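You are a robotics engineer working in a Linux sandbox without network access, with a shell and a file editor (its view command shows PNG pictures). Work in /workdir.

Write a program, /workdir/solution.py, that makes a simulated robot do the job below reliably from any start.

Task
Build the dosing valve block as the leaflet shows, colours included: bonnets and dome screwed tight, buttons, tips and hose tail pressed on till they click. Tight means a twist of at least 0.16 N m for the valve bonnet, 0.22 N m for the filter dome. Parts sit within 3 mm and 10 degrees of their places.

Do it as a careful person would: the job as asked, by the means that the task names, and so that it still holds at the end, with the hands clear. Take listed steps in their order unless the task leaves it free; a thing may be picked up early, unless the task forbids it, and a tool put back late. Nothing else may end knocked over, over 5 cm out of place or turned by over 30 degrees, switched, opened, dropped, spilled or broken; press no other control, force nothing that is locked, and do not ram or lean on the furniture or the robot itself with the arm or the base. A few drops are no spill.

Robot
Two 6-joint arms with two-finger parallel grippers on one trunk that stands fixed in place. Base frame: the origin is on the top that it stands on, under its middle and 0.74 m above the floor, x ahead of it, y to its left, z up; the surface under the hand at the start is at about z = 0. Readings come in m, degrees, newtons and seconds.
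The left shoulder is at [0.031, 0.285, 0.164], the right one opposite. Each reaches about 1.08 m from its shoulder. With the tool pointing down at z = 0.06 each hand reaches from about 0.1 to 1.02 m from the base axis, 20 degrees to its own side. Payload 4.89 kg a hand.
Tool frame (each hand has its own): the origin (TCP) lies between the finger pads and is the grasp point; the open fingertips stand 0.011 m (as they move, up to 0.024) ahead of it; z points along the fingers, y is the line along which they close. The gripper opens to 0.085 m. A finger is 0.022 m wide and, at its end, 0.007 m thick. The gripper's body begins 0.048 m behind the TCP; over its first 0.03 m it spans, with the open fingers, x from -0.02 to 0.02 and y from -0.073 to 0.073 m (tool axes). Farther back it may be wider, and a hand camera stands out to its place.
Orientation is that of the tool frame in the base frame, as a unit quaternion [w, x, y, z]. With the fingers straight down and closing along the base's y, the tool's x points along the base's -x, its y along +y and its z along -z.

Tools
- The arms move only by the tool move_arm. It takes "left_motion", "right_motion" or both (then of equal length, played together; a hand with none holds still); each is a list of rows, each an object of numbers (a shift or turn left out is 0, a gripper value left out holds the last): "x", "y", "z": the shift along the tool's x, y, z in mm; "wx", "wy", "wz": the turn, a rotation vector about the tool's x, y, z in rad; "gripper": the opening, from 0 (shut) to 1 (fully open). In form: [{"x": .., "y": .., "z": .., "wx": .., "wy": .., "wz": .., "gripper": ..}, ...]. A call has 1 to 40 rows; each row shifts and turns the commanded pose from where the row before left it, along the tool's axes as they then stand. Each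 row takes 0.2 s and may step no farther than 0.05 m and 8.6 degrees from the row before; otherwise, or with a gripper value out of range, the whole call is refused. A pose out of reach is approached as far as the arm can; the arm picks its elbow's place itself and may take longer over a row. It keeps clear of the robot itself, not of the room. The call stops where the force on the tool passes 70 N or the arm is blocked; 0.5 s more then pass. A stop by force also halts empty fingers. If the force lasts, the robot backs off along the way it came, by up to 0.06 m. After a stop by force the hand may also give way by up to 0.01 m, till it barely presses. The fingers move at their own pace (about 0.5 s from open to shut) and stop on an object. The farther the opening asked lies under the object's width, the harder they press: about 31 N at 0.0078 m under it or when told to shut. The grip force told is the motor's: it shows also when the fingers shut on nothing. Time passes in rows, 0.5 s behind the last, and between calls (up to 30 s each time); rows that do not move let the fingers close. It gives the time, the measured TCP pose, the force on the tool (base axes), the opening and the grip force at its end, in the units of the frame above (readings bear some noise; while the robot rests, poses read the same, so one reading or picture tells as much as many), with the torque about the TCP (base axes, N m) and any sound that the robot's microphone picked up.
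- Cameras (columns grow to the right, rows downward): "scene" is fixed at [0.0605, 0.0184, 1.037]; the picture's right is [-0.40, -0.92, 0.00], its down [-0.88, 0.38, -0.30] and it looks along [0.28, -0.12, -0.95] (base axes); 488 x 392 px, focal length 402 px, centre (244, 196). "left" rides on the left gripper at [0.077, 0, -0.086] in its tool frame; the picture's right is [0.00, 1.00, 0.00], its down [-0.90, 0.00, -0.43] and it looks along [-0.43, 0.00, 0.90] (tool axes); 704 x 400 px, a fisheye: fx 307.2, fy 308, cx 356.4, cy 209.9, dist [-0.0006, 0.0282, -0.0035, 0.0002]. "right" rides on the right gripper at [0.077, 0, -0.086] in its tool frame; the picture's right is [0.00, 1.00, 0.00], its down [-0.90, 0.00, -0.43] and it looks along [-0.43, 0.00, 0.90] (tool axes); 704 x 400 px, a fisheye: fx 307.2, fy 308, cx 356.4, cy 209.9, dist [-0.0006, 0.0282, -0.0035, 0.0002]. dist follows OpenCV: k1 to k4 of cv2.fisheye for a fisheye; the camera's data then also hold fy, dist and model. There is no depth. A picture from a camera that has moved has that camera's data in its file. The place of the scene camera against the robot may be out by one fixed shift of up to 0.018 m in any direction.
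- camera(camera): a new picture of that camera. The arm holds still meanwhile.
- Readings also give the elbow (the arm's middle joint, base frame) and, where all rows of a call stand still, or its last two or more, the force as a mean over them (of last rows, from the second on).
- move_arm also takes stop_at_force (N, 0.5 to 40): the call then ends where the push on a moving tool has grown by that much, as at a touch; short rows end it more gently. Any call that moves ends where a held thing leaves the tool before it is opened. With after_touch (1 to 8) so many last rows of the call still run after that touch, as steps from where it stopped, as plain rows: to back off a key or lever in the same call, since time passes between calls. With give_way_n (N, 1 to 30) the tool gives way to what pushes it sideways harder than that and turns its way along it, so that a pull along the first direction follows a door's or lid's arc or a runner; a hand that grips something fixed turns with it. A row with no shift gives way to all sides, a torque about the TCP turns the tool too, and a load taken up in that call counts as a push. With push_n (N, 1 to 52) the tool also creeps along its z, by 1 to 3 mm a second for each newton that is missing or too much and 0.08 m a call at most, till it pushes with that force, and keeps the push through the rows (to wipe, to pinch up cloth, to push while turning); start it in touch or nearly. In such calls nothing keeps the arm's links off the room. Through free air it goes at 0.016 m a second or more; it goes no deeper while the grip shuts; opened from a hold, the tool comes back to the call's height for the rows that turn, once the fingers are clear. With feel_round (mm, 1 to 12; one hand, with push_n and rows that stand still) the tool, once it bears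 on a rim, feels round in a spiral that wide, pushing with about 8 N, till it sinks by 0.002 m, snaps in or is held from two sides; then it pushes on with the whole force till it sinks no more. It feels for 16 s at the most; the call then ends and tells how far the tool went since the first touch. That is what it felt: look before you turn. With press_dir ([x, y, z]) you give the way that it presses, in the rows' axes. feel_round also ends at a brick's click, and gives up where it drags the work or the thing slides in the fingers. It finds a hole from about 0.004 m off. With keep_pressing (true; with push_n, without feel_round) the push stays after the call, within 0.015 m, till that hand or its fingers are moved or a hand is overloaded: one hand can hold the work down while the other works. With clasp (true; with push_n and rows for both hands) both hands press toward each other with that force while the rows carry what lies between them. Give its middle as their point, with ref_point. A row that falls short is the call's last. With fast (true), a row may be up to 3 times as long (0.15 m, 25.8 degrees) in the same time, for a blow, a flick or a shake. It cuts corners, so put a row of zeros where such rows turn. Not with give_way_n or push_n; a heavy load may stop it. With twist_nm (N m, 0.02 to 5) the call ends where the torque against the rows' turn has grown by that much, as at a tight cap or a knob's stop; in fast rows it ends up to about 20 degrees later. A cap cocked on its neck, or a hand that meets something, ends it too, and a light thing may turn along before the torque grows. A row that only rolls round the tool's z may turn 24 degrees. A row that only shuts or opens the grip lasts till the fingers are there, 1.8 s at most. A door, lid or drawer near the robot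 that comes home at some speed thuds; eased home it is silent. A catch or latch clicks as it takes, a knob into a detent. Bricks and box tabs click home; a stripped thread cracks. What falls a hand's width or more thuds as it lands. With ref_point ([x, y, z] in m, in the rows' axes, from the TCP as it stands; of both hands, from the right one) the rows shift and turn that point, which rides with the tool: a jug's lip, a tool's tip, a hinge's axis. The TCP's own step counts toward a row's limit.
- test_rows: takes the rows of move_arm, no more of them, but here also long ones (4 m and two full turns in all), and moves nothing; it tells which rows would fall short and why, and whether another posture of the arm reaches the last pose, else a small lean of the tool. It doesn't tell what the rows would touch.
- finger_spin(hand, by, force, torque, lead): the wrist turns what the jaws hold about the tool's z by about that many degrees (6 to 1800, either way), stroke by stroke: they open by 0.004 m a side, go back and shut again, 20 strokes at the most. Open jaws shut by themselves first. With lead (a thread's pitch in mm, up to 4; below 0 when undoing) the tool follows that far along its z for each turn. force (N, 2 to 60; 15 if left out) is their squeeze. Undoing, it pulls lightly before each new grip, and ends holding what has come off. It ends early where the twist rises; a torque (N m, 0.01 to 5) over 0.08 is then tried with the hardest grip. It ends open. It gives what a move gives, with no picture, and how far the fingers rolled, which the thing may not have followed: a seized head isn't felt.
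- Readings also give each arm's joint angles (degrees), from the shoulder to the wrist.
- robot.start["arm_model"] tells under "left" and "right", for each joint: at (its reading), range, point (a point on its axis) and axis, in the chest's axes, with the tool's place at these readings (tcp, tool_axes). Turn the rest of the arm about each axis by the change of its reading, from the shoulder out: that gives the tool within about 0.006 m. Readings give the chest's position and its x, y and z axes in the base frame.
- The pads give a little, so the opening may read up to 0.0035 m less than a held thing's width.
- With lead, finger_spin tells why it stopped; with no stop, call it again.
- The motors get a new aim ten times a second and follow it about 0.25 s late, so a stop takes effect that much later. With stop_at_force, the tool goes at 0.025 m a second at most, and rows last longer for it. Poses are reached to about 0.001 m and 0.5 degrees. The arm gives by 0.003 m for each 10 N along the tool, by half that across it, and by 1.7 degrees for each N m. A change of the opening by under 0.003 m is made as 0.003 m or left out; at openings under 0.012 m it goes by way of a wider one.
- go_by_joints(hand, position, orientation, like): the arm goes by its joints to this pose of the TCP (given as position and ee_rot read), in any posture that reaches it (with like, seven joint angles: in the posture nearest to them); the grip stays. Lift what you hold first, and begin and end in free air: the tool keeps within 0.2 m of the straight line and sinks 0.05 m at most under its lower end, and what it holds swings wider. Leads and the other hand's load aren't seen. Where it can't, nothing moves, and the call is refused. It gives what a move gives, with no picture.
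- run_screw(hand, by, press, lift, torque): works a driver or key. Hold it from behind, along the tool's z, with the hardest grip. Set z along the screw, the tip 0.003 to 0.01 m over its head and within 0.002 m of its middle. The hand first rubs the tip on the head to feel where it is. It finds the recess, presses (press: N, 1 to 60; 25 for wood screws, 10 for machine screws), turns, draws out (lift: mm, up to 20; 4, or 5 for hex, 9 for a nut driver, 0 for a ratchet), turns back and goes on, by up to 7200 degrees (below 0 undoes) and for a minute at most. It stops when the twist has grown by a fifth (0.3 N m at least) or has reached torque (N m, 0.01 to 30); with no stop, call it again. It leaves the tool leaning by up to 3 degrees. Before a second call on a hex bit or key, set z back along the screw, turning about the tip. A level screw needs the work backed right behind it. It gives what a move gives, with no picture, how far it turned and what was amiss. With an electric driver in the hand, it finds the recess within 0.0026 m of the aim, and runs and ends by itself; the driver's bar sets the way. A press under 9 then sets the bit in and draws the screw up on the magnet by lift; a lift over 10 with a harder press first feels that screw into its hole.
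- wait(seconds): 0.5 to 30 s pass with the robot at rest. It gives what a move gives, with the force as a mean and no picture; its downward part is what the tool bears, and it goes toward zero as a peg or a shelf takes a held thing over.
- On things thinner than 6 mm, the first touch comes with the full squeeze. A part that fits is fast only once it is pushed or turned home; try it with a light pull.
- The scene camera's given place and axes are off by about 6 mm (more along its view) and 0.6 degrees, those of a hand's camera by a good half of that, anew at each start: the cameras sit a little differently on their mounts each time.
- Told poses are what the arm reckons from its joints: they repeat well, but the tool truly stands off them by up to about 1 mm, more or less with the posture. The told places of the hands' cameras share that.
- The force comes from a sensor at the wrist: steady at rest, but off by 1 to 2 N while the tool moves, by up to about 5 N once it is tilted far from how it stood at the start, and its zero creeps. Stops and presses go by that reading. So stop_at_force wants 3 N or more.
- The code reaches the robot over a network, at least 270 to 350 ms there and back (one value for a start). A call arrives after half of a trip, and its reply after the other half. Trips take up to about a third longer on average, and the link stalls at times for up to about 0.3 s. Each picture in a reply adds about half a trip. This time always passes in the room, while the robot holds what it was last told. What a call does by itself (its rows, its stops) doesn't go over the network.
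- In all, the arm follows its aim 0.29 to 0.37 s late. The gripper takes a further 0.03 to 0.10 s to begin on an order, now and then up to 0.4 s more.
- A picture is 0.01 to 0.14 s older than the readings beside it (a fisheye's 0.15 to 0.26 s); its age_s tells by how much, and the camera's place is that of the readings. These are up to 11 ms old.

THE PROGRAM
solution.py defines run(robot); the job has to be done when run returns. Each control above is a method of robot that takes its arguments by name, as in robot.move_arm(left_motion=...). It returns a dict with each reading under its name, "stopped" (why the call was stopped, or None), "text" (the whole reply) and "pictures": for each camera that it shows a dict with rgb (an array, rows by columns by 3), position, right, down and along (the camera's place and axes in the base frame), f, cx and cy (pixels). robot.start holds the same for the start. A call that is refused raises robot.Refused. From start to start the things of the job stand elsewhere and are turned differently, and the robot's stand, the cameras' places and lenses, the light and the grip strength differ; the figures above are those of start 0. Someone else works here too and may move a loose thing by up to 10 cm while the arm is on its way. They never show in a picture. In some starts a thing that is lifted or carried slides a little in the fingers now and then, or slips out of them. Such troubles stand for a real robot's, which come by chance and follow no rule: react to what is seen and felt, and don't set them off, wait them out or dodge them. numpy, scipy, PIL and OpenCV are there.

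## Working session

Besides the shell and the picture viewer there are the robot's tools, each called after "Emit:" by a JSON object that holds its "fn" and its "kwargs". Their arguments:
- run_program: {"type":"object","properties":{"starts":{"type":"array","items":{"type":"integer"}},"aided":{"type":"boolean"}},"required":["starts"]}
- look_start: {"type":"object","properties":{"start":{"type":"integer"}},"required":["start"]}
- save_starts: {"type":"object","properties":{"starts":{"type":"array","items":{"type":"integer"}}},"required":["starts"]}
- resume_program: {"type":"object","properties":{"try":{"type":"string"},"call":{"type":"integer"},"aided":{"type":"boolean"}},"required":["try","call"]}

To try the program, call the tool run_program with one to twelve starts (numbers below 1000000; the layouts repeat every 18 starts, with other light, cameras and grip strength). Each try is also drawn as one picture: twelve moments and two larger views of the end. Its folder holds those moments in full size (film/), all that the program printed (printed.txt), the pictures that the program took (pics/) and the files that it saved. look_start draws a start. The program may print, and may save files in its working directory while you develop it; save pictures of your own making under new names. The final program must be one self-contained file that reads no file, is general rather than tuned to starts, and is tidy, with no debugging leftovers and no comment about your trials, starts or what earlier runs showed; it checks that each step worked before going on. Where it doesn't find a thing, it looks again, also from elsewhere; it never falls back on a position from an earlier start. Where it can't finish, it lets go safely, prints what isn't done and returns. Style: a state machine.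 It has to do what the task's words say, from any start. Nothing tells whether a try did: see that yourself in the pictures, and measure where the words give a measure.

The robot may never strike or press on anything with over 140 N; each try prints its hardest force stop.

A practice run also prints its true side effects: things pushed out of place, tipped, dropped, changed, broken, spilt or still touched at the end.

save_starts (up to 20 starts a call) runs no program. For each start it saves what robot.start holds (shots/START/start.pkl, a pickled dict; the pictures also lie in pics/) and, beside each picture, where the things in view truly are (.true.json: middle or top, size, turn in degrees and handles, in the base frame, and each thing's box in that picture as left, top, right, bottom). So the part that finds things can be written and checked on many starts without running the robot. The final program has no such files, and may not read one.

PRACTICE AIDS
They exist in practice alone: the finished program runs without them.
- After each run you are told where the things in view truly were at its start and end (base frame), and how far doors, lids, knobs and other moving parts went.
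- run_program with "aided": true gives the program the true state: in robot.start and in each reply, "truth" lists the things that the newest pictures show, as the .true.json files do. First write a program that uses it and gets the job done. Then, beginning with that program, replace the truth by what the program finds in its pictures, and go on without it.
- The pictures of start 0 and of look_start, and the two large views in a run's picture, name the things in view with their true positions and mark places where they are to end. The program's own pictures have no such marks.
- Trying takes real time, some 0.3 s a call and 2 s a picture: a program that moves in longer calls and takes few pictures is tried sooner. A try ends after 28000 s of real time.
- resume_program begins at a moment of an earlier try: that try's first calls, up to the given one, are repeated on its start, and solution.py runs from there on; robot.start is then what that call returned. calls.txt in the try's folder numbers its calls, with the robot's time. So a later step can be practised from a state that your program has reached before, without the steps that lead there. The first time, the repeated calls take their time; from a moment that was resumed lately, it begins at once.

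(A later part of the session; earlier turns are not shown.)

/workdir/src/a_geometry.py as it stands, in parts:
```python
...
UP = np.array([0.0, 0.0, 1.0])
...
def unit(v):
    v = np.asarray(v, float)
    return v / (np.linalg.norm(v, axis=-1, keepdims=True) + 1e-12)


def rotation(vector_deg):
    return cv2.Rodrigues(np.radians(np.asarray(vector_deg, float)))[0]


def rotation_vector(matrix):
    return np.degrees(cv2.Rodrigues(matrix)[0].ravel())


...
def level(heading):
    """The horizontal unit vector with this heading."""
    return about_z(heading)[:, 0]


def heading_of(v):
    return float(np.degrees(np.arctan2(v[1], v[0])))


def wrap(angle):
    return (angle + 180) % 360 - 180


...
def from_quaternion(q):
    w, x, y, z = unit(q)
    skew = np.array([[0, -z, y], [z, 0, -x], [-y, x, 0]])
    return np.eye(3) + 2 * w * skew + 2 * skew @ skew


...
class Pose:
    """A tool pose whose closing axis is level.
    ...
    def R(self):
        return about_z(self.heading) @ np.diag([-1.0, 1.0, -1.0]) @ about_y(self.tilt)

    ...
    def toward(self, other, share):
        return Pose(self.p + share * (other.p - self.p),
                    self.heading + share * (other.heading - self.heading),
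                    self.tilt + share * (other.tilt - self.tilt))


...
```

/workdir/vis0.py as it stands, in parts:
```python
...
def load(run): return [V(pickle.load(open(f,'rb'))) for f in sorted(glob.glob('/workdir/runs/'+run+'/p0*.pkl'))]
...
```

```bash
cd /workdir; ls -la . src runs; cat src/a_geometry.py; cat exp.py
```

```text
.:
total 88
drwxr-xr-x  9 agent agent 4096 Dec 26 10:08 .
drwxr-xr-x 22 root  root  4096 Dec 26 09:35 ..
drwxr-xr-x  2 agent agent 4096 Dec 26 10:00 __pycache__
-rw-r--r--  1 agent agent 2094 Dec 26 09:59 exp.py
-rw-r--r--  1 agent agent 3410 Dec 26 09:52 fit0.py
-rw-r--r--  1 agent agent 1672 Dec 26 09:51 geo.py
-rw-r--r--  1 agent agent  961 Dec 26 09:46 mont.py
drwxr-xr-x  2 agent agent 4096 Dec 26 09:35 pics
drwxr-xr-x  7 agent agent 4096 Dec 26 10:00 runs
drwxr-xr-x 20 agent agent 4096 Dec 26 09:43 shots
-rw-r--r--  1 agent agent 1888 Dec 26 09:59 solution.py
drwxr-xr-x  2 agent agent 4096 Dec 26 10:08 src
drwxr-xr-x  3 agent agent 4096 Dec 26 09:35 start0
-rw-r--r--  1 agent agent 2122 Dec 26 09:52 t1.py
-rw-r--r--  1 agent agent 1695 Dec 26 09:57 t2.py
-rw-r--r--  1 agent agent  913 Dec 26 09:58 t3.py
-rw-r--r--  1 agent agent  690 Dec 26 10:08 t4.py
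-rw-r--r--  1 agent agent  963 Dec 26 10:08 t5.py
-rw-r--r--  1 agent agent  406 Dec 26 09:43 up.py
drwxr-xr-x  2 agent agent 4096 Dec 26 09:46 v
-rw-r--r--  1 agent agent 5421 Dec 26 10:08 vis0.py

runs:
total 28
drwxr-xr-x 7 agent agent 4096 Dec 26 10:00 .
drwxr-xr-x 9 agent agent 4096 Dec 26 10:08 ..
drwxr-xr-x 4 agent agent 4096 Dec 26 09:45 002_start0
drwxr-xr-x 4 agent agent 4096 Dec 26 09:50 003_start0
drwxr-xr-x 4 agent agent 4096 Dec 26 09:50 003_start11
drwxr-xr-x 4 agent agent 4096 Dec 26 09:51 003_start9
drwxr-xr-x 4 agent agent 4096 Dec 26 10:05 004_start9

src:
total 16
drwxr-xr-x 2 agent agent 4096 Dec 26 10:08 .
drwxr-xr-x 9 agent agent 4096 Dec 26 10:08 ..
-rw-r--r-- 1 agent agent 4305 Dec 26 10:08 a_geometry.py
"""Builds the dosing valve block of the leaflet with a two-armed robot.

Lengths are in millimetres and angles in degrees unless a name says otherwise.
The hand cameras are calibrated on the block and on the fingers, every part is
found by matching its turned outline to the pictures, and a state machine
(class Job) picks, checks, fits and fastens the parts in the leaflet's order.
"""
from dataclasses import dataclass, field, replace

import cv2
import numpy as np
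from scipy import ndimage

UP = np.array([0.0, 0.0, 1.0])


# ---------------------------------------------------------------- geometry

def unit(v):
    v = np.asarray(v, float)
    return v / (np.linalg.norm(v, axis=-1, keepdims=True) + 1e-12)


def rotation(vector_deg):
    return cv2.Rodrigues(np.radians(np.asarray(vector_deg, float)))[0]


def rotation_vector(matrix):
    return np.degrees(cv2.Rodrigues(matrix)[0].ravel())


def about_z(angle):
    c, s = np.cos(np.radians(angle)), np.sin(np.radians(angle))
    return np.array([[c, -s, 0], [s, c, 0], [0, 0, 1]])


def about_y(angle):
    c, s = np.cos(np.radians(angle)), np.sin(np.radians(angle))
    return np.array([[c, 0, s], [0, 1, 0], [-s, 0, c]])


def level(heading):
    """The horizontal unit vector with this heading."""
    return about_z(heading)[:, 0]


def heading_of(v):
    return float(np.degrees(np.arctan2(v[1], v[0])))


def wrap(angle):
    return (angle + 180) % 360 - 180


def angle_between(a, b):
    return float(np.degrees(np.arccos(np.clip(unit(a) @ unit(b), -1, 1))))


def frame_along(axis):
    """A rotation whose z is the given axis."""
    z = unit(axis)
    x = np.eye(3)[np.argmin(np.abs(z))]
    x = unit(x - z * (x @ z))
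    return np.column_stack([x, np.cross(z, x), z])


def from_quaternion(q):
    w, x, y, z = unit(q)
    skew = np.array([[0, -z, y], [z, 0, -x], [-y, x, 0]])
    return np.eye(3) + 2 * w * skew + 2 * skew @ skew


@dataclass(frozen=True)
class Pose:
    """A tool pose whose closing axis is level.

    At heading 0 and tilt 0 the fingers point down and the camera looks ahead;
    a positive tilt raises the camera and leans the hand toward its heading.
    """
    p: np.ndarray
    heading: float = 0.0
    tilt: float = 0.0

    @property
    def R(self):
        return about_z(self.heading) @ np.diag([-1.0, 1.0, -1.0]) @ about_y(self.tilt)

    def shifted(self, shift):
        return replace(self, p=self.p + shift)

    def at_height(self, z):
        return replace(self, p=np.array([self.p[0], self.p[1], z]))

    def toward(self, other, share):
        return Pose(self.p + share * (other.p - self.p),
                    self.heading + share * (other.heading - self.heading),
                    self.tilt + share * (other.tilt - self.tilt))


@dataclass
class Box:
    centre: np.ndarray
    R: np.ndarray
    half: np.ndarray

    @property
    def reach(self):
        return float(np.linalg.norm(self.half))

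    def distance(self, points):
        over = np.abs((points - self.centre) @ self.R) - self.half
        return np.linalg.norm(np.maximum(over, 0), axis=-1) + np.minimum(over.max(axis=-1), 0)


@dataclass
class Drum:
    """A solid cylinder."""
    centre: np.ndarray
    axis: np.ndarray
    radius: float
    half: float

    @property
    def reach(self):
        return float(np.hypot(self.radius, self.half))

    def distance(self, points):
        d = points - self.centre
        along = d @ self.axis
        out = np.sqrt(np.maximum((d * d).sum(axis=-1) - along ** 2, 0)) - self.radius
        past = np.abs(along) - self.half
        return np.hypot(np.maximum(out, 0), np.maximum(past, 0)) + np.minimum(np.maximum(out, past), 0)


def post(xy, radius, top, bottom=0.0):
    return Drum(np.array([xy[0], xy[1], (top + bottom) / 2]), UP, radius, (top - bottom) / 2)


def rod(a, b, radius):
    return Drum((a + b) / 2, unit(b - a), radius, float(np.linalg.norm(b - a)) / 2)


def ray_hits_box(origin, rays, low, high):
    """Which of the segments origin .. origin + ray cross an axis-parallel box."""
    rays = np.where(np.abs(rays) < 1e-9, 1e-9, rays)
    a, b = (np.asarray(low) - origin) / rays, (np.asarray(high) - origin) / rays
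    enter, leave = np.minimum(a, b).max(axis=-1), np.maximum(a, b).min(axis=-1)
    return (enter < np.minimum(leave, 1)) & (leave > 0)
import numpy as np, os, sys, time, pickle
from scipy.spatial.transform import Rotation as Rot
np.set_printoptions(suppress=True,linewidth=200,precision=2)
def q2R(q): return Rot.from_quat([q[1],q[2],q[3],q[0]]).as_matrix()
def down(yaw=0,pitch=0):
    return Rot.from_euler('z',yaw,degrees=True).as_matrix()@np.diag([-1.,1,-1])@Rot.from_euler('y',pitch,degrees=True).as_matrix()
LOG=open('log.txt','w')
def log(*a): print(*a,file=LOG,flush=True)
class B:
    def __init__(s,robot):
        s.r=robot; s.last=robot.start; s.a={'left':(0,0),'right':(0,0)}; s.n=0
    def pose(s,h): return np.array(s.last[h+'_position']),q2R(s.last[h+'_ee_rot'])
    def show(s,h,tag=''):
        r=s.last; log(tag,h,np.array(r[h+'_position'])*1000,r[h+'_ee_rot'],'F',r[h+'_force'],'gap',r[h+'_finger_gap'],r[h+'_gripper_force'],r['stopped'],'t',r['time_s'])
    def rows(s,h,rows,tag='',**kw):
        s.last=s.r.move_arm(**{h+'_motion':rows},**kw); s.show(h,tag); return s.last
    def go(s,h,p,yaw=0,tilt=0,g=None,**kw):
        p0,Rc=s.pose(h); p=np.array(p,float); y0,t0=s.a[h]
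        n=int(max(1,np.ceil(np.linalg.norm(p-p0)/0.045),np.ceil(np.hypot(yaw-y0,tilt-t0)/7.5)))
        S=list(np.arange(1,n)/n)+[1-.4/n,1-.1/n,1]
        rows=[];pc=p0
        for f in S:
            pn=p0+f*(p-p0); Rn=down(y0+f*(yaw-y0),t0+f*(tilt-t0))
            d=Rc.T@(pn-pc)*1000; w=Rot.from_matrix(Rc.T@Rn).as_rotvec()
            row=dict(x=d[0],y=d[1],z=d[2],wx=w[0],wy=w[1],wz=w[2])
            if g is not None: row['gripper']=g
            rows.append({k:float(v) for k,v in row.items()}); Rc=Rn; pc=pn
        s.a[h]=(yaw,tilt)
        s.last=s.r.move_arm(**{h+'_motion':rows},**kw)
        p1,R1=s.pose(h)
        log('go',h,p,yaw,tilt,'err',(p1-p)*1000,np.degrees(Rot.from_matrix(Rc.T@R1).as_rotvec()),s.last['stopped'],s.last[h+'_joint angles'],s.last[h+'_force'],s.last[h+'_finger_gap'])
        return s.last
    def pic(s,h):
        r=s.r.camera(camera=h); s.n+=1
        pickle.dump((h,r['pictures'][h],{k:v for k,v in s.last.items() if k not in('pictures','truth')}),open(f'p{s.n:03d}.pkl','wb')); return r
```

```bash
cd /workdir; cat vis0.py; cat mont.py; cat solution.py
```

```text
import sys,pickle,glob
exec(open('/workdir/src/a_geometry.py').read())
np.set_printoptions(suppress=True,linewidth=200,precision=2)
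MOUNT_P=np.array([77.,0,-86]); MOUNT_R=about_y(-25.47)@about_z(90)
class V:
    def __init__(s,rec):
        h,pic,r=rec; s.h=h; s.rgb=pic['rgb']; R=np.array([pic['right'],pic['down'],pic['along']],float).T
        U,_,Vt=np.linalg.svd(R); s.Rt=U@Vt@MOUNT_R.T; s.pt=np.array(r[h+'_position'])*1000; s.gap=r[h+'_finger_gap']*1000
        s.f=np.array([pic['f'],pic['fy']]); s.c=np.array([pic['cx'],pic['cy']]); s.k=pic['dist']; s.set(np.zeros(6))
        s.img=cv2.GaussianBlur(s.rgb.astype(np.float32),(0,0),.7)
    def set(s,d): s.d=d; s.p=s.pt+s.Rt@(MOUNT_P+d[:3]); s.R=s.Rt@rotation(d[3:6])@MOUNT_R
    def proj(s,P):
        X=(np.asarray(P,float)-s.p)@s.R
        r=np.hypot(X[...,0],X[...,1])+1e-12; th=np.arctan2(r,X[...,2]); t2=th*th; k=s.k
        return X[...,:2]*(th*(1+t2*(k[0]+t2*(k[1]+t2*(k[2]+t2*k[3]))))/r)[...,None]*s.f+s.c
    def fingers(s,P):
        o=MOUNT_P+s.d[:3]; d=(P-s.pt)@s.Rt-o; g=s.gap/2; t=tip(s.gap); hit=False
        for sg in(1,-1):
            for lo,hi in[([-13,g-2,-60],[13,g+16,t+2]),([-22,-3,-120],[22,g+40,t-30])]:
                hit=hit|ray_hits_box(o*[1,sg,1],d*[1,sg,1],lo,hi)
        return hit
def tip(gap): return np.sqrt(57**2-(gap/2-5.8)**2)-32.9
def load(run): return [V(pickle.load(open(f,'rb'))) for f in sorted(glob.glob('/workdir/runs/'+run+'/p0*.pkl'))]
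from fit0 import search
def fit(views,model,x0,sig,Ks,delta=None,verbose=True):
    x=np.array(x0,float); sig=np.array(sig,float)
    def allp(x,first=False):
        o=[]
        for v in views:
            v.set(x[:6] if delta is None else delta); o.append(model(x,v,first))
        return o
    for K in Ks:
        obs=[]
        for v,(P,T,vis) in zip(views,allp(x,True)):
            uv=v.proj(P); n=unit(v.proj(P+T*.1)-uv)[:,::-1]*[1,-1]; off,ok,b=search(v,uv,n,K); ok&=vis; obs.append((ok,uv[ok]+off[ok,None]*n[ok],n[ok]))
        def res(x): return np.concatenate([((v.proj(m[0][ok])-q)*n).sum(1) for v,m,(ok,q,n) in zip(views,allp(x),obs)])
        r=res(x); J=np.stack([(res(x+.01*e)-r)/.01 for e in np.eye(len(x))],1); dx=np.zeros(len(x))
        for it in range(6):
            w=1/(1+((r+J@dx)/max(.5,K/4))**2); H=J.T@(J*w[:,None])+np.diag(1/sig**2)
            dx=-np.linalg.solve(H,J.T@(w*r)+(x-x0)/sig**2)
        x=x+dx
    r=res(x)
    if verbose: print('n',len(r),'med %.2f inl %.2f'%(np.median(abs(r)),np.mean(abs(r)<.7)))
    return x
def ring(c,r,n=40):
    a=np.linspace(0,2*np.pi,n,endpoint=False)
    return np.array(c)+r*np.stack([np.cos(a),np.sin(a),0*a],1),np.stack([-np.sin(a),np.cos(a),0*a],1)
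def line(a,b,n):
    a=np.array(a,float);b=np.array(b,float); return a+np.linspace(.1,.9,n)[:,None]*(b-a),np.tile(unit(b-a),(n,1))
def block(x,v,first):
    X,Y,Z,yaw=x[6:10]; E=[]
    for y in(0,-90): E+=[ring([0,y,0],26,60),ring([0,y,0],20.4,50),ring([0,y,16],11.4),ring([-52,y,0],7.5,30)]
    E+=[ring([0,90,18],10.7),ring([-52,90,0],6,30)]
    P=np.vstack([e[0] for e in E]);T=np.vstack([e[1] for e in E]); R=about_z(yaw); W=P@R.T+[X,Y,Z]; ok=None
    if first:
        cl=R.T@(v.p-[X,Y,Z]); ok=~v.fingers(W)
        for y in(-90,0,90):
            for h in np.linspace(1,16,8):
                Q=P+(cl-P)*((h-P[:,2])/(cl[2]-P[:,2]))[:,None]; ok&=(np.hypot(Q[:,0],Q[:,1]-y)>17)|(P[:,2]>5)
    return W,T@R.T,ok
def calib(vs,z=None,x0=[425,-95,43]):
    return fit(vs,block,[0]*6+x0+[0],[5,5,5,1,1,1,10,10,.01 if z else 10,3],(10,10,8,6,4,3,2,2))
def overlay(v,P,s=6,box=None):
    im=cv2.resize(v.rgb[...,::-1],None,fx=s,fy=s,interpolation=cv2.INTER_CUBIC)
    for u in (v.proj(P)+.5)*s-.5: cv2.circle(im,tuple(np.round(u).astype(int)),1,(0,255,255),-1)
    return im if box is None else im[box[1]*s:box[3]*s,box[0]*s:box[2]*s]
def sor(profile,eye,n=36,fixed=None):
    """edge samples (local) of a solid of revolution seen from eye"""
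    pr=np.array(profile,float); m=len(pr); seg=np.roll(pr,-1,0)-pr; nor=unit(np.stack([seg[:,1],-seg[:,0]],1))
    rho=np.hypot(eye[0],eye[1]); phi0=np.arctan2(eye[1],eye[0]); P=[];T=[];vis=[]
    a=phi0+np.linspace(0,2*np.pi,n,endpoint=False)
    for i in range(m):
        r,z=pr[i]
        if r>0.01:
            P.append(np.stack([r*np.cos(a),r*np.sin(a),z+0*a],1));T.append(np.stack([-np.sin(a),np.cos(a),0*a],1))
            f=lambda k:nor[k,0]*(rho*np.cos(a-phi0)-r)+nor[k,1]*(eye[2]-z)>0
            vis.append((f(i)|f(i-1))&((f(i)!=f(i-1))|(nor[i]@nor[i-1]<.8)))
        if r>0.01 and abs(nor[i,0])>.01 or (r>0.01 and fixed):
            q=pr[i]+np.linspace(.1,.9,6)[:,None]*seg[i]
            c=(q[:,0]-nor[i,1]/(nor[i,0]+1e-9)*(eye[2]-q[:,1]))/rho
            for s in(1,-1):
                b=phi0+s*np.arccos(np.clip(c,-1,1)); P.append(np.stack([q[:,0]*np.cos(b),q[:,0]*np.sin(b),q[:,1]],1));T.append(unit(np.stack([seg[i,0]*np.cos(b),seg[i,0]*np.sin(b),seg[i,1]+0*b],1)))
                vis.append((abs(c)<1)&(nor[i,0]>.01)&(np.linalg.norm(seg[i])>2.5))
    return np.vstack(P),np.vstack(T),np.concatenate(vis)
def selfvis(profile,P,eye):
    pr=np.array(profile,float); M=np.zeros((900,300),np.uint8); cv2.fillPoly(M,[np.round(pr*10+[0,50]).astype(np.int32)],1); M=cv2.erode(M,np.ones((5,5)))
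    Q=P[:,None]+unit(eye-P)[:,None]*np.arange(.7,80,.7)[None,:,None]
    r=np.clip(np.hypot(Q[...,0],Q[...,1])*10,0,299).astype(int); z=np.clip(Q[...,2]*10+50,0,899).astype(int)
    return ~M[z,r].any(1)
import sys,cv2,numpy as np,glob,os
def mont(files,dst,cols=2,s=1.4,box=None,rot=True,lab=True):
    ims=[]
    for f in files:
        im=cv2.imread(f) if isinstance(f,str) else f
        if box: im=im[box[1]:box[3],box[0]:box[2]]
        im=cv2.resize(im,None,fx=s,fy=s,interpolation=cv2.INTER_CUBIC)
        if rot: im=cv2.rotate(im,cv2.ROTATE_180)
        if lab and isinstance(f,str): cv2.putText(im,os.path.basename(f)[:-4],(5,18),0,0.55,(0,255,255),1)
        ims.append(im)
    H=max(i.shape[0] for i in ims);W=max(i.shape[1] for i in ims)
    ims=[cv2.copyMakeBorder(i,0,H-i.shape[0],0,W-i.shape[1],0) for i in ims]
    while len(ims)%cols: ims.append(np.zeros_like(ims[0]))
    cv2.imwrite(dst,np.vstack([np.hstack(ims[i:i+cols]) for i in range(0,len(ims),cols)]))
if __name__=='__main__':
    a=sys.argv
    box=None if a[4]=='-' else [int(x) for x in a[4].split(',')]
    mont(a[5:],a[1],int(a[2]),float(a[3]),box,rot=os.environ.get('ROT','1')=='1')
import sys; sys.path.insert(0,'/workdir')
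from exp import *
def run(robot):
    b=B(robot); h='right'
    b.go('left',[0.35,0.40,0.30])
    b.go(h,[0.42,-0.10,0.12]); b.pic(h)
    for i in range(3): b.rows(h,[{}],'zero')
    for i in range(4): b.rows(h,[{'x':0.2}],'x.2')
    for i in range(4): b.rows(h,[{'y':0.3}],'y.3')
    for i in range(2): b.rows(h,[{'y':-0.3}],'y-.3')
    for i in range(2): b.rows(h,[{'z':3}],'z3')
    b.last=robot.wait(seconds=1); b.show(h,'wait')
    for i in range(2): b.rows(h,[{'z':-3}],'z-3')
    for p,y,t in [([.36,-.1,.11],0,25),([.33,-.1,.11],0,50),([.47,-.1,.13],0,-20),([.39,-.06,.11],-90,45),([.39,-.13,.11],80,45),([.39,-.15,.11],0,0),([.39,-.05,.16],0,0)]:
        b.go(h,p,y,t); b.pic(h)
    b.go(h,[.32,-.095,.12])
    b.go(h,[.30,-.095,.05])
    for g in [1,.8,.6,.5,.4,.3,.2,.1,0]:
        b.rows(h,[{'gripper':g},{}],f'g{g}'); b.pic(h)
    for g in [0,.25,.5,.75,1]:
        b.rows(h,[{'gripper':g},{}],f'g{g}')
        b.go(h,[.31,-.095,.04])
        r=b.rows(h,[{'z':10}]*3,'touch mat',stop_at_force=4)
        if g==0: log(r['text'])
        b.last=robot.wait(seconds=.5); b.show(h,'wait')
        b.go(h,[.31,-.095,.05])
    b.go(h,[.31,-.095,.1],g=0)
    b.go(h,[.385,-.14,.1]); b.go(h,[.385,-.14,.072])
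    b.rows(h,[{'z':2}]*10,'touch block',stop_at_force=4); b.last=robot.wait(seconds=.5); b.show(h,'wait')
    b.rows(h,[{}],'zero');b.rows(h,[{'z':1}],'z1');b.rows(h,[{'z':1}],'z1');b.rows(h,[{'z':-1}],'z-1');b.rows(h,[{'z':-1}],'z-1')
    b.go(h,[.385,-.14,.15])
    b.go(h,[.35,-.12,.25],0,0,g=.4)
    b.go('left',[.35,.13,.30],-90,-45); b.pic('left')
    b.go(h,[.35,-.12,.25],90,0,g=.4);b.pic('left')
    b.go(h,[.35,-.12,.25],90,0,g=1);b.pic('left')
    b.go(h,[.35,-.12,.25],-90,0,g=.2);b.pic('left')
    log(robot.test_rows(right_motion=[{'x':250,'y':-100,'z':220}])['text'])
    log(robot.test_rows(right_motion=[{'x':50}]))
```

View /workdir/start0/pics/000_scene.png

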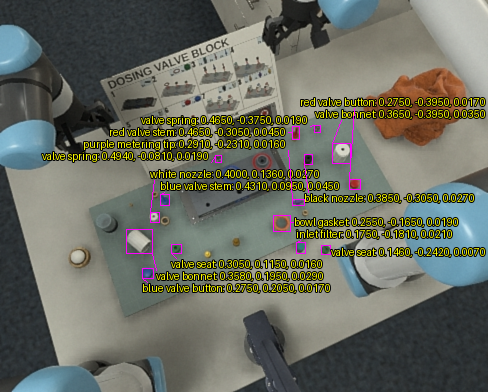

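```bash
cd /workdir; ls v start0 start0/pics shots/0 shots/0/pics; cat fit0.py; python -c "
import json
print(json.dumps(json.load(open('shots/0/pics/000_scene.true.json')))[:3000])"
```

```text
shots/0:
pics
start.pkl

shots/0/pics:
000_left.json
000_left.png
000_left.true.json
000_right.json
000_right.png
000_right.true.json
000_scene.json
000_scene.png
000_scene.true.json

start0:
pics

start0/pics:
000_left.json
000_left.png
000_right.json
000_right.png
000_scene.json
000_scene.png

v:
a.png
b.png
c.png
m0.png
m1.png
m2.png
from geo import *
from scipy.ndimage import map_coordinates
from scipy.optimize import least_squares
np.set_printoptions(suppress=True,linewidth=200,precision=2)
Mn=np.array([[0,-0.9028,-0.43],[1,0,0],[0,-0.43,0.9028]]); U,_,Vt=np.linalg.svd(Mn); Mn=U@Vt
def mk(D,idx):
    out=[]
    for i in idx:
        h,pic,r=D[i]; c=Cam(pic); c.Rt=c.R0@Mn.T; c.pt=np.array(r[h+'_position']); c.p0=c.pt+c.Rt@[0.077,0,-0.086]; c.set(np.zeros(6)); c.gap=r[h+'_finger_gap']
        c.img=cv2.GaussianBlur(pic['rgb'].astype(np.float32),(0,0),0.7); out.append(c)
    return out
def search(c,uv,n,K):
    s=np.arange(-K-1,K+1.01,0.5)
    pts=(uv[:,None]+s[None,:,None]*n[:,None]).astype(np.float32)
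    v=cv2.remap(c.img,pts[...,0],pts[...,1],cv2.INTER_LINEAR)
    g=np.linalg.norm(v[:,2:]-v[:,:-2],axis=-1); s=s[1:-1]
    gw=g*np.exp(-0.5*(s/(K*0.8))**2)
    pk=(g[:,1:-1]>=g[:,:-2])&(g[:,1:-1]>g[:,2:])
    j=np.argmax(gw[:,1:-1]*pk,1)+1; i=np.arange(len(uv))
    a,b,d=g[i,j-1],g[i,j],g[i,j+1]
    off=s[j]+0.5*np.clip(0.5*(a-d)/(a-2*b+d-1e-9),-1,1)
    ok=pk[i,j-1]&(b>4)&(uv[:,0]>5)&(uv[:,0]<698)&(uv[:,1]>5)&(uv[:,1]<394)
    return off,ok,b
def circ(c,r,n=40):
    a=np.linspace(0,2*np.pi,n,endpoint=False)
    return np.array(c)+r*np.stack([np.cos(a),np.sin(a),0*a],1),np.stack([-np.sin(a),np.cos(a),0*a],1)
def fit(cams,model,x0,Ks=(8,6,4,3,2,2),prior=None,show=None,delta=None,fs=0.5):
    x=np.array(x0,float)
    def setc(x):
        for c in cams: c.set(x[:6]*[1e-3,1e-3,1e-3,.01745,.01745,.01745] if delta is None else delta)
    for K in Ks:
        setc(x); obs=[]
        for c in cams:
            P,T,vis=model(x,c,True); uv=c.proj(P); t=c.proj(P+T*1e-4)-uv; t/=np.linalg.norm(t,axis=1)[:,None]+1e-12; n=t[:,::-1]*[1,-1]
            off,ok,b=search(c,uv,n,K); ok&=vis&~fingers(c,P)
            obs.append((uv+off[:,None]*n,n,ok))
        def res(x):
            setc(x); o=[]
            for c,(q,n,ok) in zip(cams,obs):
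                P,T,_=model(x,c,False); o.append(((c.proj(P[ok])-q[ok])*n[ok]).sum(1))
            if prior is not None: o.append((x-x0)*prior)
            return np.concatenate(o)
        r=least_squares(res,x,loss='cauchy',f_scale=max(fs,K/6),x_scale='jac'); x=r.x
    setc(x); f=res(x); print('n',len(f),'med',np.median(abs(f)),'inl',np.mean(abs(f)<0.7))
    return x,obs
def fingers(c,P):
    o=c.Rt.T@(c.p-c.pt); d=(P-c.pt)@c.Rt-o; hit=np.zeros(len(P),bool)
    g=c.gap/2; tip=0.011+0.013*np.sqrt(max(0,1-(c.gap/0.0852)**2))
    for sg in(1,-1):
        for lo,hi in[([-.014,g-.003,-.06],[.014,g+.016,tip+.003]),([-.022,-.003,-.12],[.022,g+.04,tip-.032 if 0 else -.018])]:
            dd=d*[1,sg,1]; oo=o*[1,sg,1]
            with np.errstate(all='ignore'):
                t1=(np.array(lo)-oo)/dd; t2=(np.array(hi)-oo)/dd
            hit|=(np.minimum(t1,t2).max(1)<np.minimum(np.maximum(t1,t2).min(1),1))
    return hit
def draw(cams,model,x,dst,s=2,cols=2,box=None):
    from mont import mont
    ims=[]
    for c in cams:
        im=cv2.resize(c.rgb[...,::-1],None,fx=s,fy=s,interpolation=cv2.INTER_CUBIC)
        P,T,vis=model(x,c,True); vis=vis&~fingers(c,P)
        uv=(c.proj(P[vis])+.5)*s-.5
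        for u in uv: cv2.circle(im,tuple(np.round(u).astype(int)),0 if s<3 else 1,(0,255,255),-1)
        if box:
            m=np.median(uv,0).astype(int); im=cv2.copyMakeBorder(im,box,box,box,box,0)[m[1]:m[1]+2*box,m[0]:m[0]+2*box]
        ims.append(im)
    mont(ims,dst,cols,1)
{"time_s": 0.0, "things": [{"name": "valve seat", "centre": [0.305, 0.115, 0.016], "size": [0.022, 0.022, 0.014], "yaw": -90.0, "tilt": 0, "foot_top_z": [0.009, 0.023], "box": [171, 244, 181, 253]}, {"name": "blue valve stem", "centre": [0.431, 0.095, 0.045], "size": [0.02, 0.02, 0.072], "yaw": -94.0, "tilt": 0, "foot_top_z": [0.009, 0.081], "box": [160, 194, 169, 205]}, {"name": "valve spring", "centre": [0.494, -0.081, 0.019], "size": [0.015, 0.015, 0.02], "yaw": 122.0, "tilt": 0, "foot_top_z": [0.009, 0.029], "box": [215, 155, 221, 162]}, {"name": "white nozzle", "centre": [0.4, 0.136, 0.027], "size": [0.022, 0.022, 0.035], "yaw": 38.0, "tilt": 0, "foot_top_z": [0.009, 0.044], "box": [150, 212, 159, 222]}, {"name": "valve seat", "centre": [0.146, -0.242, 0.007], "size": [0.022, 0.022, 0.014], "yaw": 100.0, "tilt": 0, "foot_top_z": [0.0, 0.014], "box": [321, 245, 330, 254]}, {"name": "red valve stem", "centre": [0.465, -0.305, 0.045], "size": [0.02, 0.02, 0.072], "yaw": -90.0, "tilt": 0, "foot_top_z": [0.009, 0.081], "box": [292, 126, 299, 139]}, {"name": "valve spring", "centre": [0.465, -0.375, 0.019], "size": [0.015, 0.015, 0.02], "yaw": -90.0, "tilt": 0, "foot_top_z": [0.009, 0.029], "box": [314, 125, 320, 132]}, {"name": "black nozzle", "centre": [0.385, -0.305, 0.027], "size": [0.022, 0.022, 0.035], "yaw": -90.0, "tilt": 0, "foot_top_z": [0.009, 0.044], "box": [304, 154, 312, 164]}, {"name": "inlet filter", "centre": [0.175, -0.181, 0.021], "size": [0.02, 0.02, 0.042], "yaw": -30.0, "tilt":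 0, "foot_top_z": [0.0, 0.042], "box": [296, 242, 305, 253]}, {"name": "bowl gasket", "centre": [0.255, -0.165, 0.019], "size": [0.043, 0.043, 0.005], "yaw": -90.0, "tilt": 0, "foot_top_z": [0.016, 0.021], "box": [273, 215, 290, 231]}, {"name": "valve bonnet", "centre": [0.358, 0.195, 0.029], "size": [0.039, 0.039, 0.052], "yaw": 26.0, "tilt": 90, "foot_top_z": [0.009, 0.048], "box": [126, 229, 152, 253]}, {"name": "blue valve button", "centre": [0.275, 0.205, 0.017], "size": [0.026, 0.026, 0.015], "yaw": -90.0, "tilt": 0, "foot_top_z": [0.009, 0.024], "box": [142, 268, 153, 278]}, {"name": "yellow metering tip", "centre": [0.255, 0.045, 0.026], "size": [0.014, 0.014, 0.03], "yaw": -90.0, "tilt": 0, "foot_top_z": [0.011, 0.041]}, {"name": "valve bonnet", "centre": [0.365, -0.395, 0.035], "size": [0.039, 0.039, 0.052], "yaw": -90.0, "tilt": 0, "foot_top_z": [0.009, 0.061], "box": [332, 143, 350, 163]}, {"name": "red valve button", "centre": [0.275, -0.395, 0.017], "size": [0.026, 0.026, 0.015], "yaw": -90.0, "tilt": 0, "foot_top_z": [0.009, 0.024], "box": [349, 179, 360, 189]}, {"name": "purple metering tip", "centre": [0.291, -0.231, 0.016], "size": [0.014, 0.014, 0.03], "yaw": 75.0, "tilt": 90, "foot_top_z": [0.009, 0.023], "box": [292, 199, 304, 205]}]}
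```

```bash
cd /workdir; cat > src/b_robot.py <<'EOF'


# ---------------------------------------------------------------- the robot

FULL_GAP = 85.0
SHOULDER = np.array([60.0, -420.0, 164.0])      # the right one; the left is its mirror image
UPPER_ARM, FOREARM, SIDESTEP, WRIST, HAND = 425.0, 392.0, 133.5, 100.0, 242.0
ROW_STEP, ROW_TURN = 45.0, 7.8


def fingertip(gap):
    """How far the fingertips stand ahead of the TCP at this opening."""
    return float(np.sqrt(57.0 ** 2 - (gap / 2 - 5.8) ** 2) - 32.9)


def arm_balls(side, pose):
    """Balls (x, y, z, radius) that cover an arm at a tool pose; None if it can't get there."""
    mirror = np.array([1.0, -side, 1.0])
    x, _, z = pose.R.T * mirror
    cuff = pose.p * mirror - HAND * z
    offset = cuff - SHOULDER
    span = np.hypot(offset[0], offset[1])
    if span < SIDESTEP + 35:
        return None
    pan = heading_of(offset) - np.degrees(np.arcsin(SIDESTEP / span))
    out, across = level(pan), level(pan + 90)
    link = unit(np.cross(z, across))
    knuckle = cuff - WRIST * link
    ahead, rise = (knuckle - SHOULDER) @ out, knuckle[2] - SHOULDER[2]
    bend = np.arccos(np.clip((ahead ** 2 + rise ** 2 - UPPER_ARM ** 2 - FOREARM ** 2)
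                             / (2 * UPPER_ARM * FOREARM), -1, 1))
    lift = np.arctan2(rise, ahead) + np.arctan2(FOREARM * np.sin(bend), UPPER_ARM + FOREARM * np.cos(bend))
    flex = 90 + np.degrees(bend - lift + np.arctan2(link[2], link @ out))
    roll = pan + side * pose.heading
    roll += wrap(np.degrees(np.arctan2(-x @ np.cross(z, link), -x @ link)) - roll)
    if not (18 < np.degrees(bend) < 156 and -55 < flex < 262 and abs(roll) < 168
            and abs(z @ across) < 0.94 and -75 < pan < 110):
        return None
    elbow = SHOULDER + UPPER_ARM * (np.cos(lift) * out + np.sin(lift) * UP)
    joint = knuckle - 127 * across
    limbs = [(cuff + 15 * link, knuckle - 15 * link, 50, 4), (knuckle, joint - 15 * across, 50, 4),
             (joint, elbow, 50, 8), (elbow + 138 * across, SHOULDER + 138 * across, 62, 9)]
    return np.vstack([np.column_stack([np.linspace(a, b, n) * mirror, np.full(n, r)])
                      for a, b, r, n in limbs])


def lattice(xs, ys, zs, radius):
    grid = np.stack(np.meshgrid(xs, ys, zs, [radius]), axis=-1)
    return grid.reshape(-1, 4).astype(float)


HAND_BODY = np.vstack([
    lattice([-12, 0, 12], [-18, 0, 18], [-57], 9),
    lattice([-10, 10], [-56, -36, -12, 12, 36, 56], [-68, -86], 13),
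    lattice([0], [0], [-112, -135], 42),
    lattice([0], [0], [-160, -185, -210, -242], 45),
    lattice([-46], [-18, 0, 18], [-102, -120], 14),
    lattice([52, 70], [0], [-102], 14),
    lattice([77, 90], [-7, 7], [-92, -106], 12)])


def finger_balls(gap):
    """Balls that cover both fingers, in the tool frame."""
    g, t = gap / 2, fingertip(gap)
    one = np.vstack([
        lattice([-9, -4.5, 0, 4.5, 9], [g + 2, g + 5.5], [t - 2], 2),
        lattice([-8, -3, 3, 8], [g + 3, g + 11], t - np.array([7, 12, 18, 24, 30]), 3.2),
        lattice([-8, 0, 8], [g + 8, g + 21], [t - 38, t - 47], 7),
        lattice([-8, 8], [0.6 * g + 36], [t - 62], 10)])
    return np.vstack([one, one * [1, -1, 1, 1]])


def carried(balls, pose):
    """Tool-frame balls in the base frame."""
    return np.column_stack([balls[:, :3] @ pose.R.T + pose.p, balls[:, 3]])


def eased(start, end, step=ROW_STEP):
    """Poses from start to end, close enough for one row each and slowing toward the end."""
    turn = np.hypot(end.heading - start.heading, end.tilt - start.tilt)
    rows = max(np.linalg.norm(end.p - start.p) / step, turn / ROW_TURN)
    if rows < 1e-4:
        return []
    n = int(np.ceil(rows))
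    return [start.toward(end, k / n) for k in [*range(1, n), n - 0.4, n - 0.1, n]]


class Arm:
    """Moves one arm, and keeps track of the pose that its motors aim at."""

    def __init__(self, robot, name):
        self.robot, self.name = robot, name
        self.side = 1 if name == "left" else -1
        self.mount_error = np.zeros(6)
        self.read(robot.start)
        self.pose = Pose(self.p)
        self.adopt()

    def read(self, reply):
        def value(key):
            return np.array(reply[f"{self.name}_{key}"], float)
        self.p, self.R = 1000 * value("position"), from_quaternion(value("ee_rot"))
        self.gap, self.force = 1000 * float(value("finger_gap")), value("force")
        self.stopped, self.text = reply.get("stopped"), reply.get("text", "")

    def adopt(self):
        """Takes the measured pose as the aim, after the robot has steered by itself."""
        self.aim_p, self.aim_R = self.p, self.R
        heading = heading_of(self.R[:, 1]) - 90
        lean = -self.R[:, 2]
        self.pose = Pose(self.p, self.pose.heading + wrap(heading - self.pose.heading),
                         float(np.degrees(np.arctan2(lean @ level(heading), lean[2]))))

    def rows_to(self, poses, gap):
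        rows = []
        for pose in poses:
            shift = self.aim_R.T @ (pose.p - self.aim_p)
            turn = np.radians(rotation_vector(self.aim_R.T @ pose.R))
            rows.append(dict(zip(("x", "y", "z", "wx", "wy", "wz"), map(float, [*shift, *turn]))))
            self.aim_p, self.aim_R, self.pose = pose.p, pose.R, pose
        if gap is not None:
            rows[0]["gripper"] = float(np.clip(gap / FULL_GAP, 0, 1))
        return rows

    def play(self, rows, **options):
        self.read(self.robot.move_arm(**{f"{self.name}_motion": rows}, **options))

    def move(self, *stops, gap=None, step=ROW_STEP, **options):
        """Goes through the given poses; tells whether it got to the last one."""
        poses = [pose for a, b in zip((self.pose, *stops), stops) for pose in eased(a, b, step)]
        poses = poses or [self.pose]
        for first in range(0, len(poses), 40):
            self.play(self.rows_to(poses[first:first + 40], gap), **options)
            miss, twist = self.p - self.aim_p, rotation_vector(self.aim_R.T @ self.R)
            if self.stopped or np.linalg.norm(miss) > 8 or np.linalg.norm(twist) > 4:
                self.adopt()
                return False
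        if not options:
            self.aim_p = self.aim_p + miss * (0.9 if np.linalg.norm(miss) > 1.2 else 0.5)
            self.aim_R = self.aim_R @ rotation(twist * (0.9 if np.linalg.norm(twist) > 0.7 else 0.4))
        return True

    def grip(self, gap):
        self.play([{"gripper": float(np.clip(gap / FULL_GAP, 0, 1))}, {}])
EOF
cat > dev.py <<'EOF'
import sys,os,pickle,glob,json,time
import numpy as np
np.set_printoptions(suppress=True,linewidth=200,precision=2)
LOG=None
def log(*a):
    global LOG
    if LOG is None: LOG=open('log.txt','w')
    print(*a,file=LOG,flush=True)
class Rec:
    """wraps the robot: logs calls and saves pictures"""
    def __init__(s,robot): s.r=robot; s.start=robot.start; s.Refused=robot.Refused; s.last=robot.start; s.n=0; s.calls=0; s.tag=''; s.quiet=False
    def _note(s,name,kw,r):
        s.calls+=1
        if 'left_position' in r: s.last=r
        h=kw.get('hand') or ('left' if 'left_motion' in kw else 'right')
        if name in('camera','test_rows'): return
        o={k:v for k,v in kw.items() if not k.endswith('motion') and k!='hand'}
        extra=[l for l in r.get('text','').split('\n') if l.strip() and not any(l.startswith(p) for p in('time_s','left_','right_','chest'))]
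        log(f"#{s.calls} {r['time_s']:.0f}s {name[:6]} {h[0]}",np.round(np.array(r[h+'_position'])*1000,1),'F',np.round(r[h+'_force'],1),'Tz %.2f'%r[h+'_wrist_torque'][2],'g %.1f/%.0f'%(r[h+'_finger_gap']*1000,r[h+'_gripper_force']),o or '',r['stopped'] or '',' | '.join(extra)[:400])
    def camera(s,camera):
        r=s.r.camera(camera=camera); s.n+=1; s._note('camera',{},r)
        pickle.dump((camera,r['pictures'][camera],{k:v for k,v in s.last.items() if k not in('pictures','truth')},s.tag,r.get('truth')),open(f'p{s.n:03d}.pkl','wb')); log(f'#{s.calls} pic {s.n}',s.tag); return r
    def __getattr__(s,name):
        f=getattr(s.r,name)
        def g(**kw):
            r=f(**kw); s._note(name,kw,r); return r
        return g
EOF
sed -i 's/h,pic,r=rec;/h,pic,r=rec[:3]; s.tag=rec[3] if len(rec)>3 else "";/' vis0.py
python - <<'EOF'
exec(open('/workdir/src/a_geometry.py').read()+open('/workdir/src/b_robot.py').read())
np.set_printoptions(suppress=True,precision=0,linewidth=200)
print(arm_balls(-1,Pose(np.array([543.6,-305,335.7])))[[0,3,7,15,16]])
print(arm_balls(1,Pose(np.array([531.2,180.5,298.8])))[[0,3,7,15,16]])
import json
for k in (1,17):
  print(k,[(t['name'][-12:],[round(1000*c) for c in t['centre']],t['tilt'],t['yaw']) for t in json.load(open(f'shots/{k}/pics/000_scene.true.json'))['things']])
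EOF
ls runs/003_start9/pics | head -50 | tr '\n' ' '
```

```text
[[ 559. -306.  578.   50.]
 [ 429. -301.  578.   50.]
 [ 438. -443.  578.   50.]
 [  47. -419.  589.   50.]
 [  52. -282.  589.   62.]]
[[546. 177. 541.  50.]
 [419. 205. 541.  50.]
 [464. 341. 541.  50.]
 [ 82. 415. 588.  50.]
 [ 52. 280. 588.  62.]]
1 [('valve seat', [305, 165, 16], 0, -90.0), ('e valve stem', [413, 220, 45], 0, -86.0), ('valve spring', [494, 199, 19], 0, 16.0), ('white nozzle', [350, 186, 27], 0, -46.0), ('valve seat', [216, -60, 16], 0, -148.0), ('d valve stem', [465, -255, 45], 0, -90.0), ('valve spring', [465, -325, 19], 0, -90.0), ('black nozzle', [385, -255, 27], 0, -90.0), ('inlet filter', [323, -298, 30], 0, 126.0), ('bowl gasket', [255, -115, 19], 0, -90.0), ('valve bonnet', [365, 255, 35], 0, -90.0), ('valve button', [275, 255, 17], 0, -90.0), ('metering tip', [255, 95, 26], 0, -90.0), ('valve bonnet', [365, -345, 35], 0, -90.0), ('valve button', [275, -345, 17], 0, -90.0), ('metering tip', [218, -160, 16], 90, 176.0)]
17 [('valve seat', [305, 215, 16], 0, -90.0), ('e valve stem', [537, 293, 36], 0, 33.0), ('valve spring', [476, 251, 19], 0, -38.0), ('white nozzle', [375, 252, 27], 0, -34.0), ('valve seat', [166, -121, 7], 0, -41.0), ('d valve stem', [465, -205, 45], 0, -90.0), ('valve spring', [465, -275, 19], 0, -90.0), ('black nozzle', [385, -205, 27], 0, -90.0), ('inlet filter', [317, -69, 30], 0, -98.0), ('bowl gasket', [255, -65, 19], 0, -90.0), ('valve bonnet', [365, 305, 35], 0, -90.0), ('valve button', [275, 305, 17], 0, -90.0), ('metering tip', [255, 145, 26], 0, -90.0), ('valve bonnet', [365, -295, 35], 0, -90.0), ('valve button', [275, -295, 17], 0, -90.0), ('metering tip', [240, -254, 16], 90, 15.0)]
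000_left.json 000_left.png 000_right.json 000_right.png 000_scene.json 000_scene.png 005_right.json 005_right.png 008_right.json 008_right.png 012_right.json 012_right.png 016_right.json 016_right.png 020_right.json 020_right.png 024_right.json 024_right.png 028_right.json 028_right.png 031_right.json 031_right.png 035_right.json 035_right.png 039_right.json 039_right.png 042_right.json 042_right.png 046_right.json 046_right.png 050_right.json 050_right.png 054_right.json 054_right.png 058_right.json 058_right.png 062_right.json 062_right.png 067_left.json 067_left.png 071_left.json 071_left.png 075_left.json 075_left.png 079_left.json 079_left.png 082_left.json 082_left.png 086_left.json 086_left.png 
```

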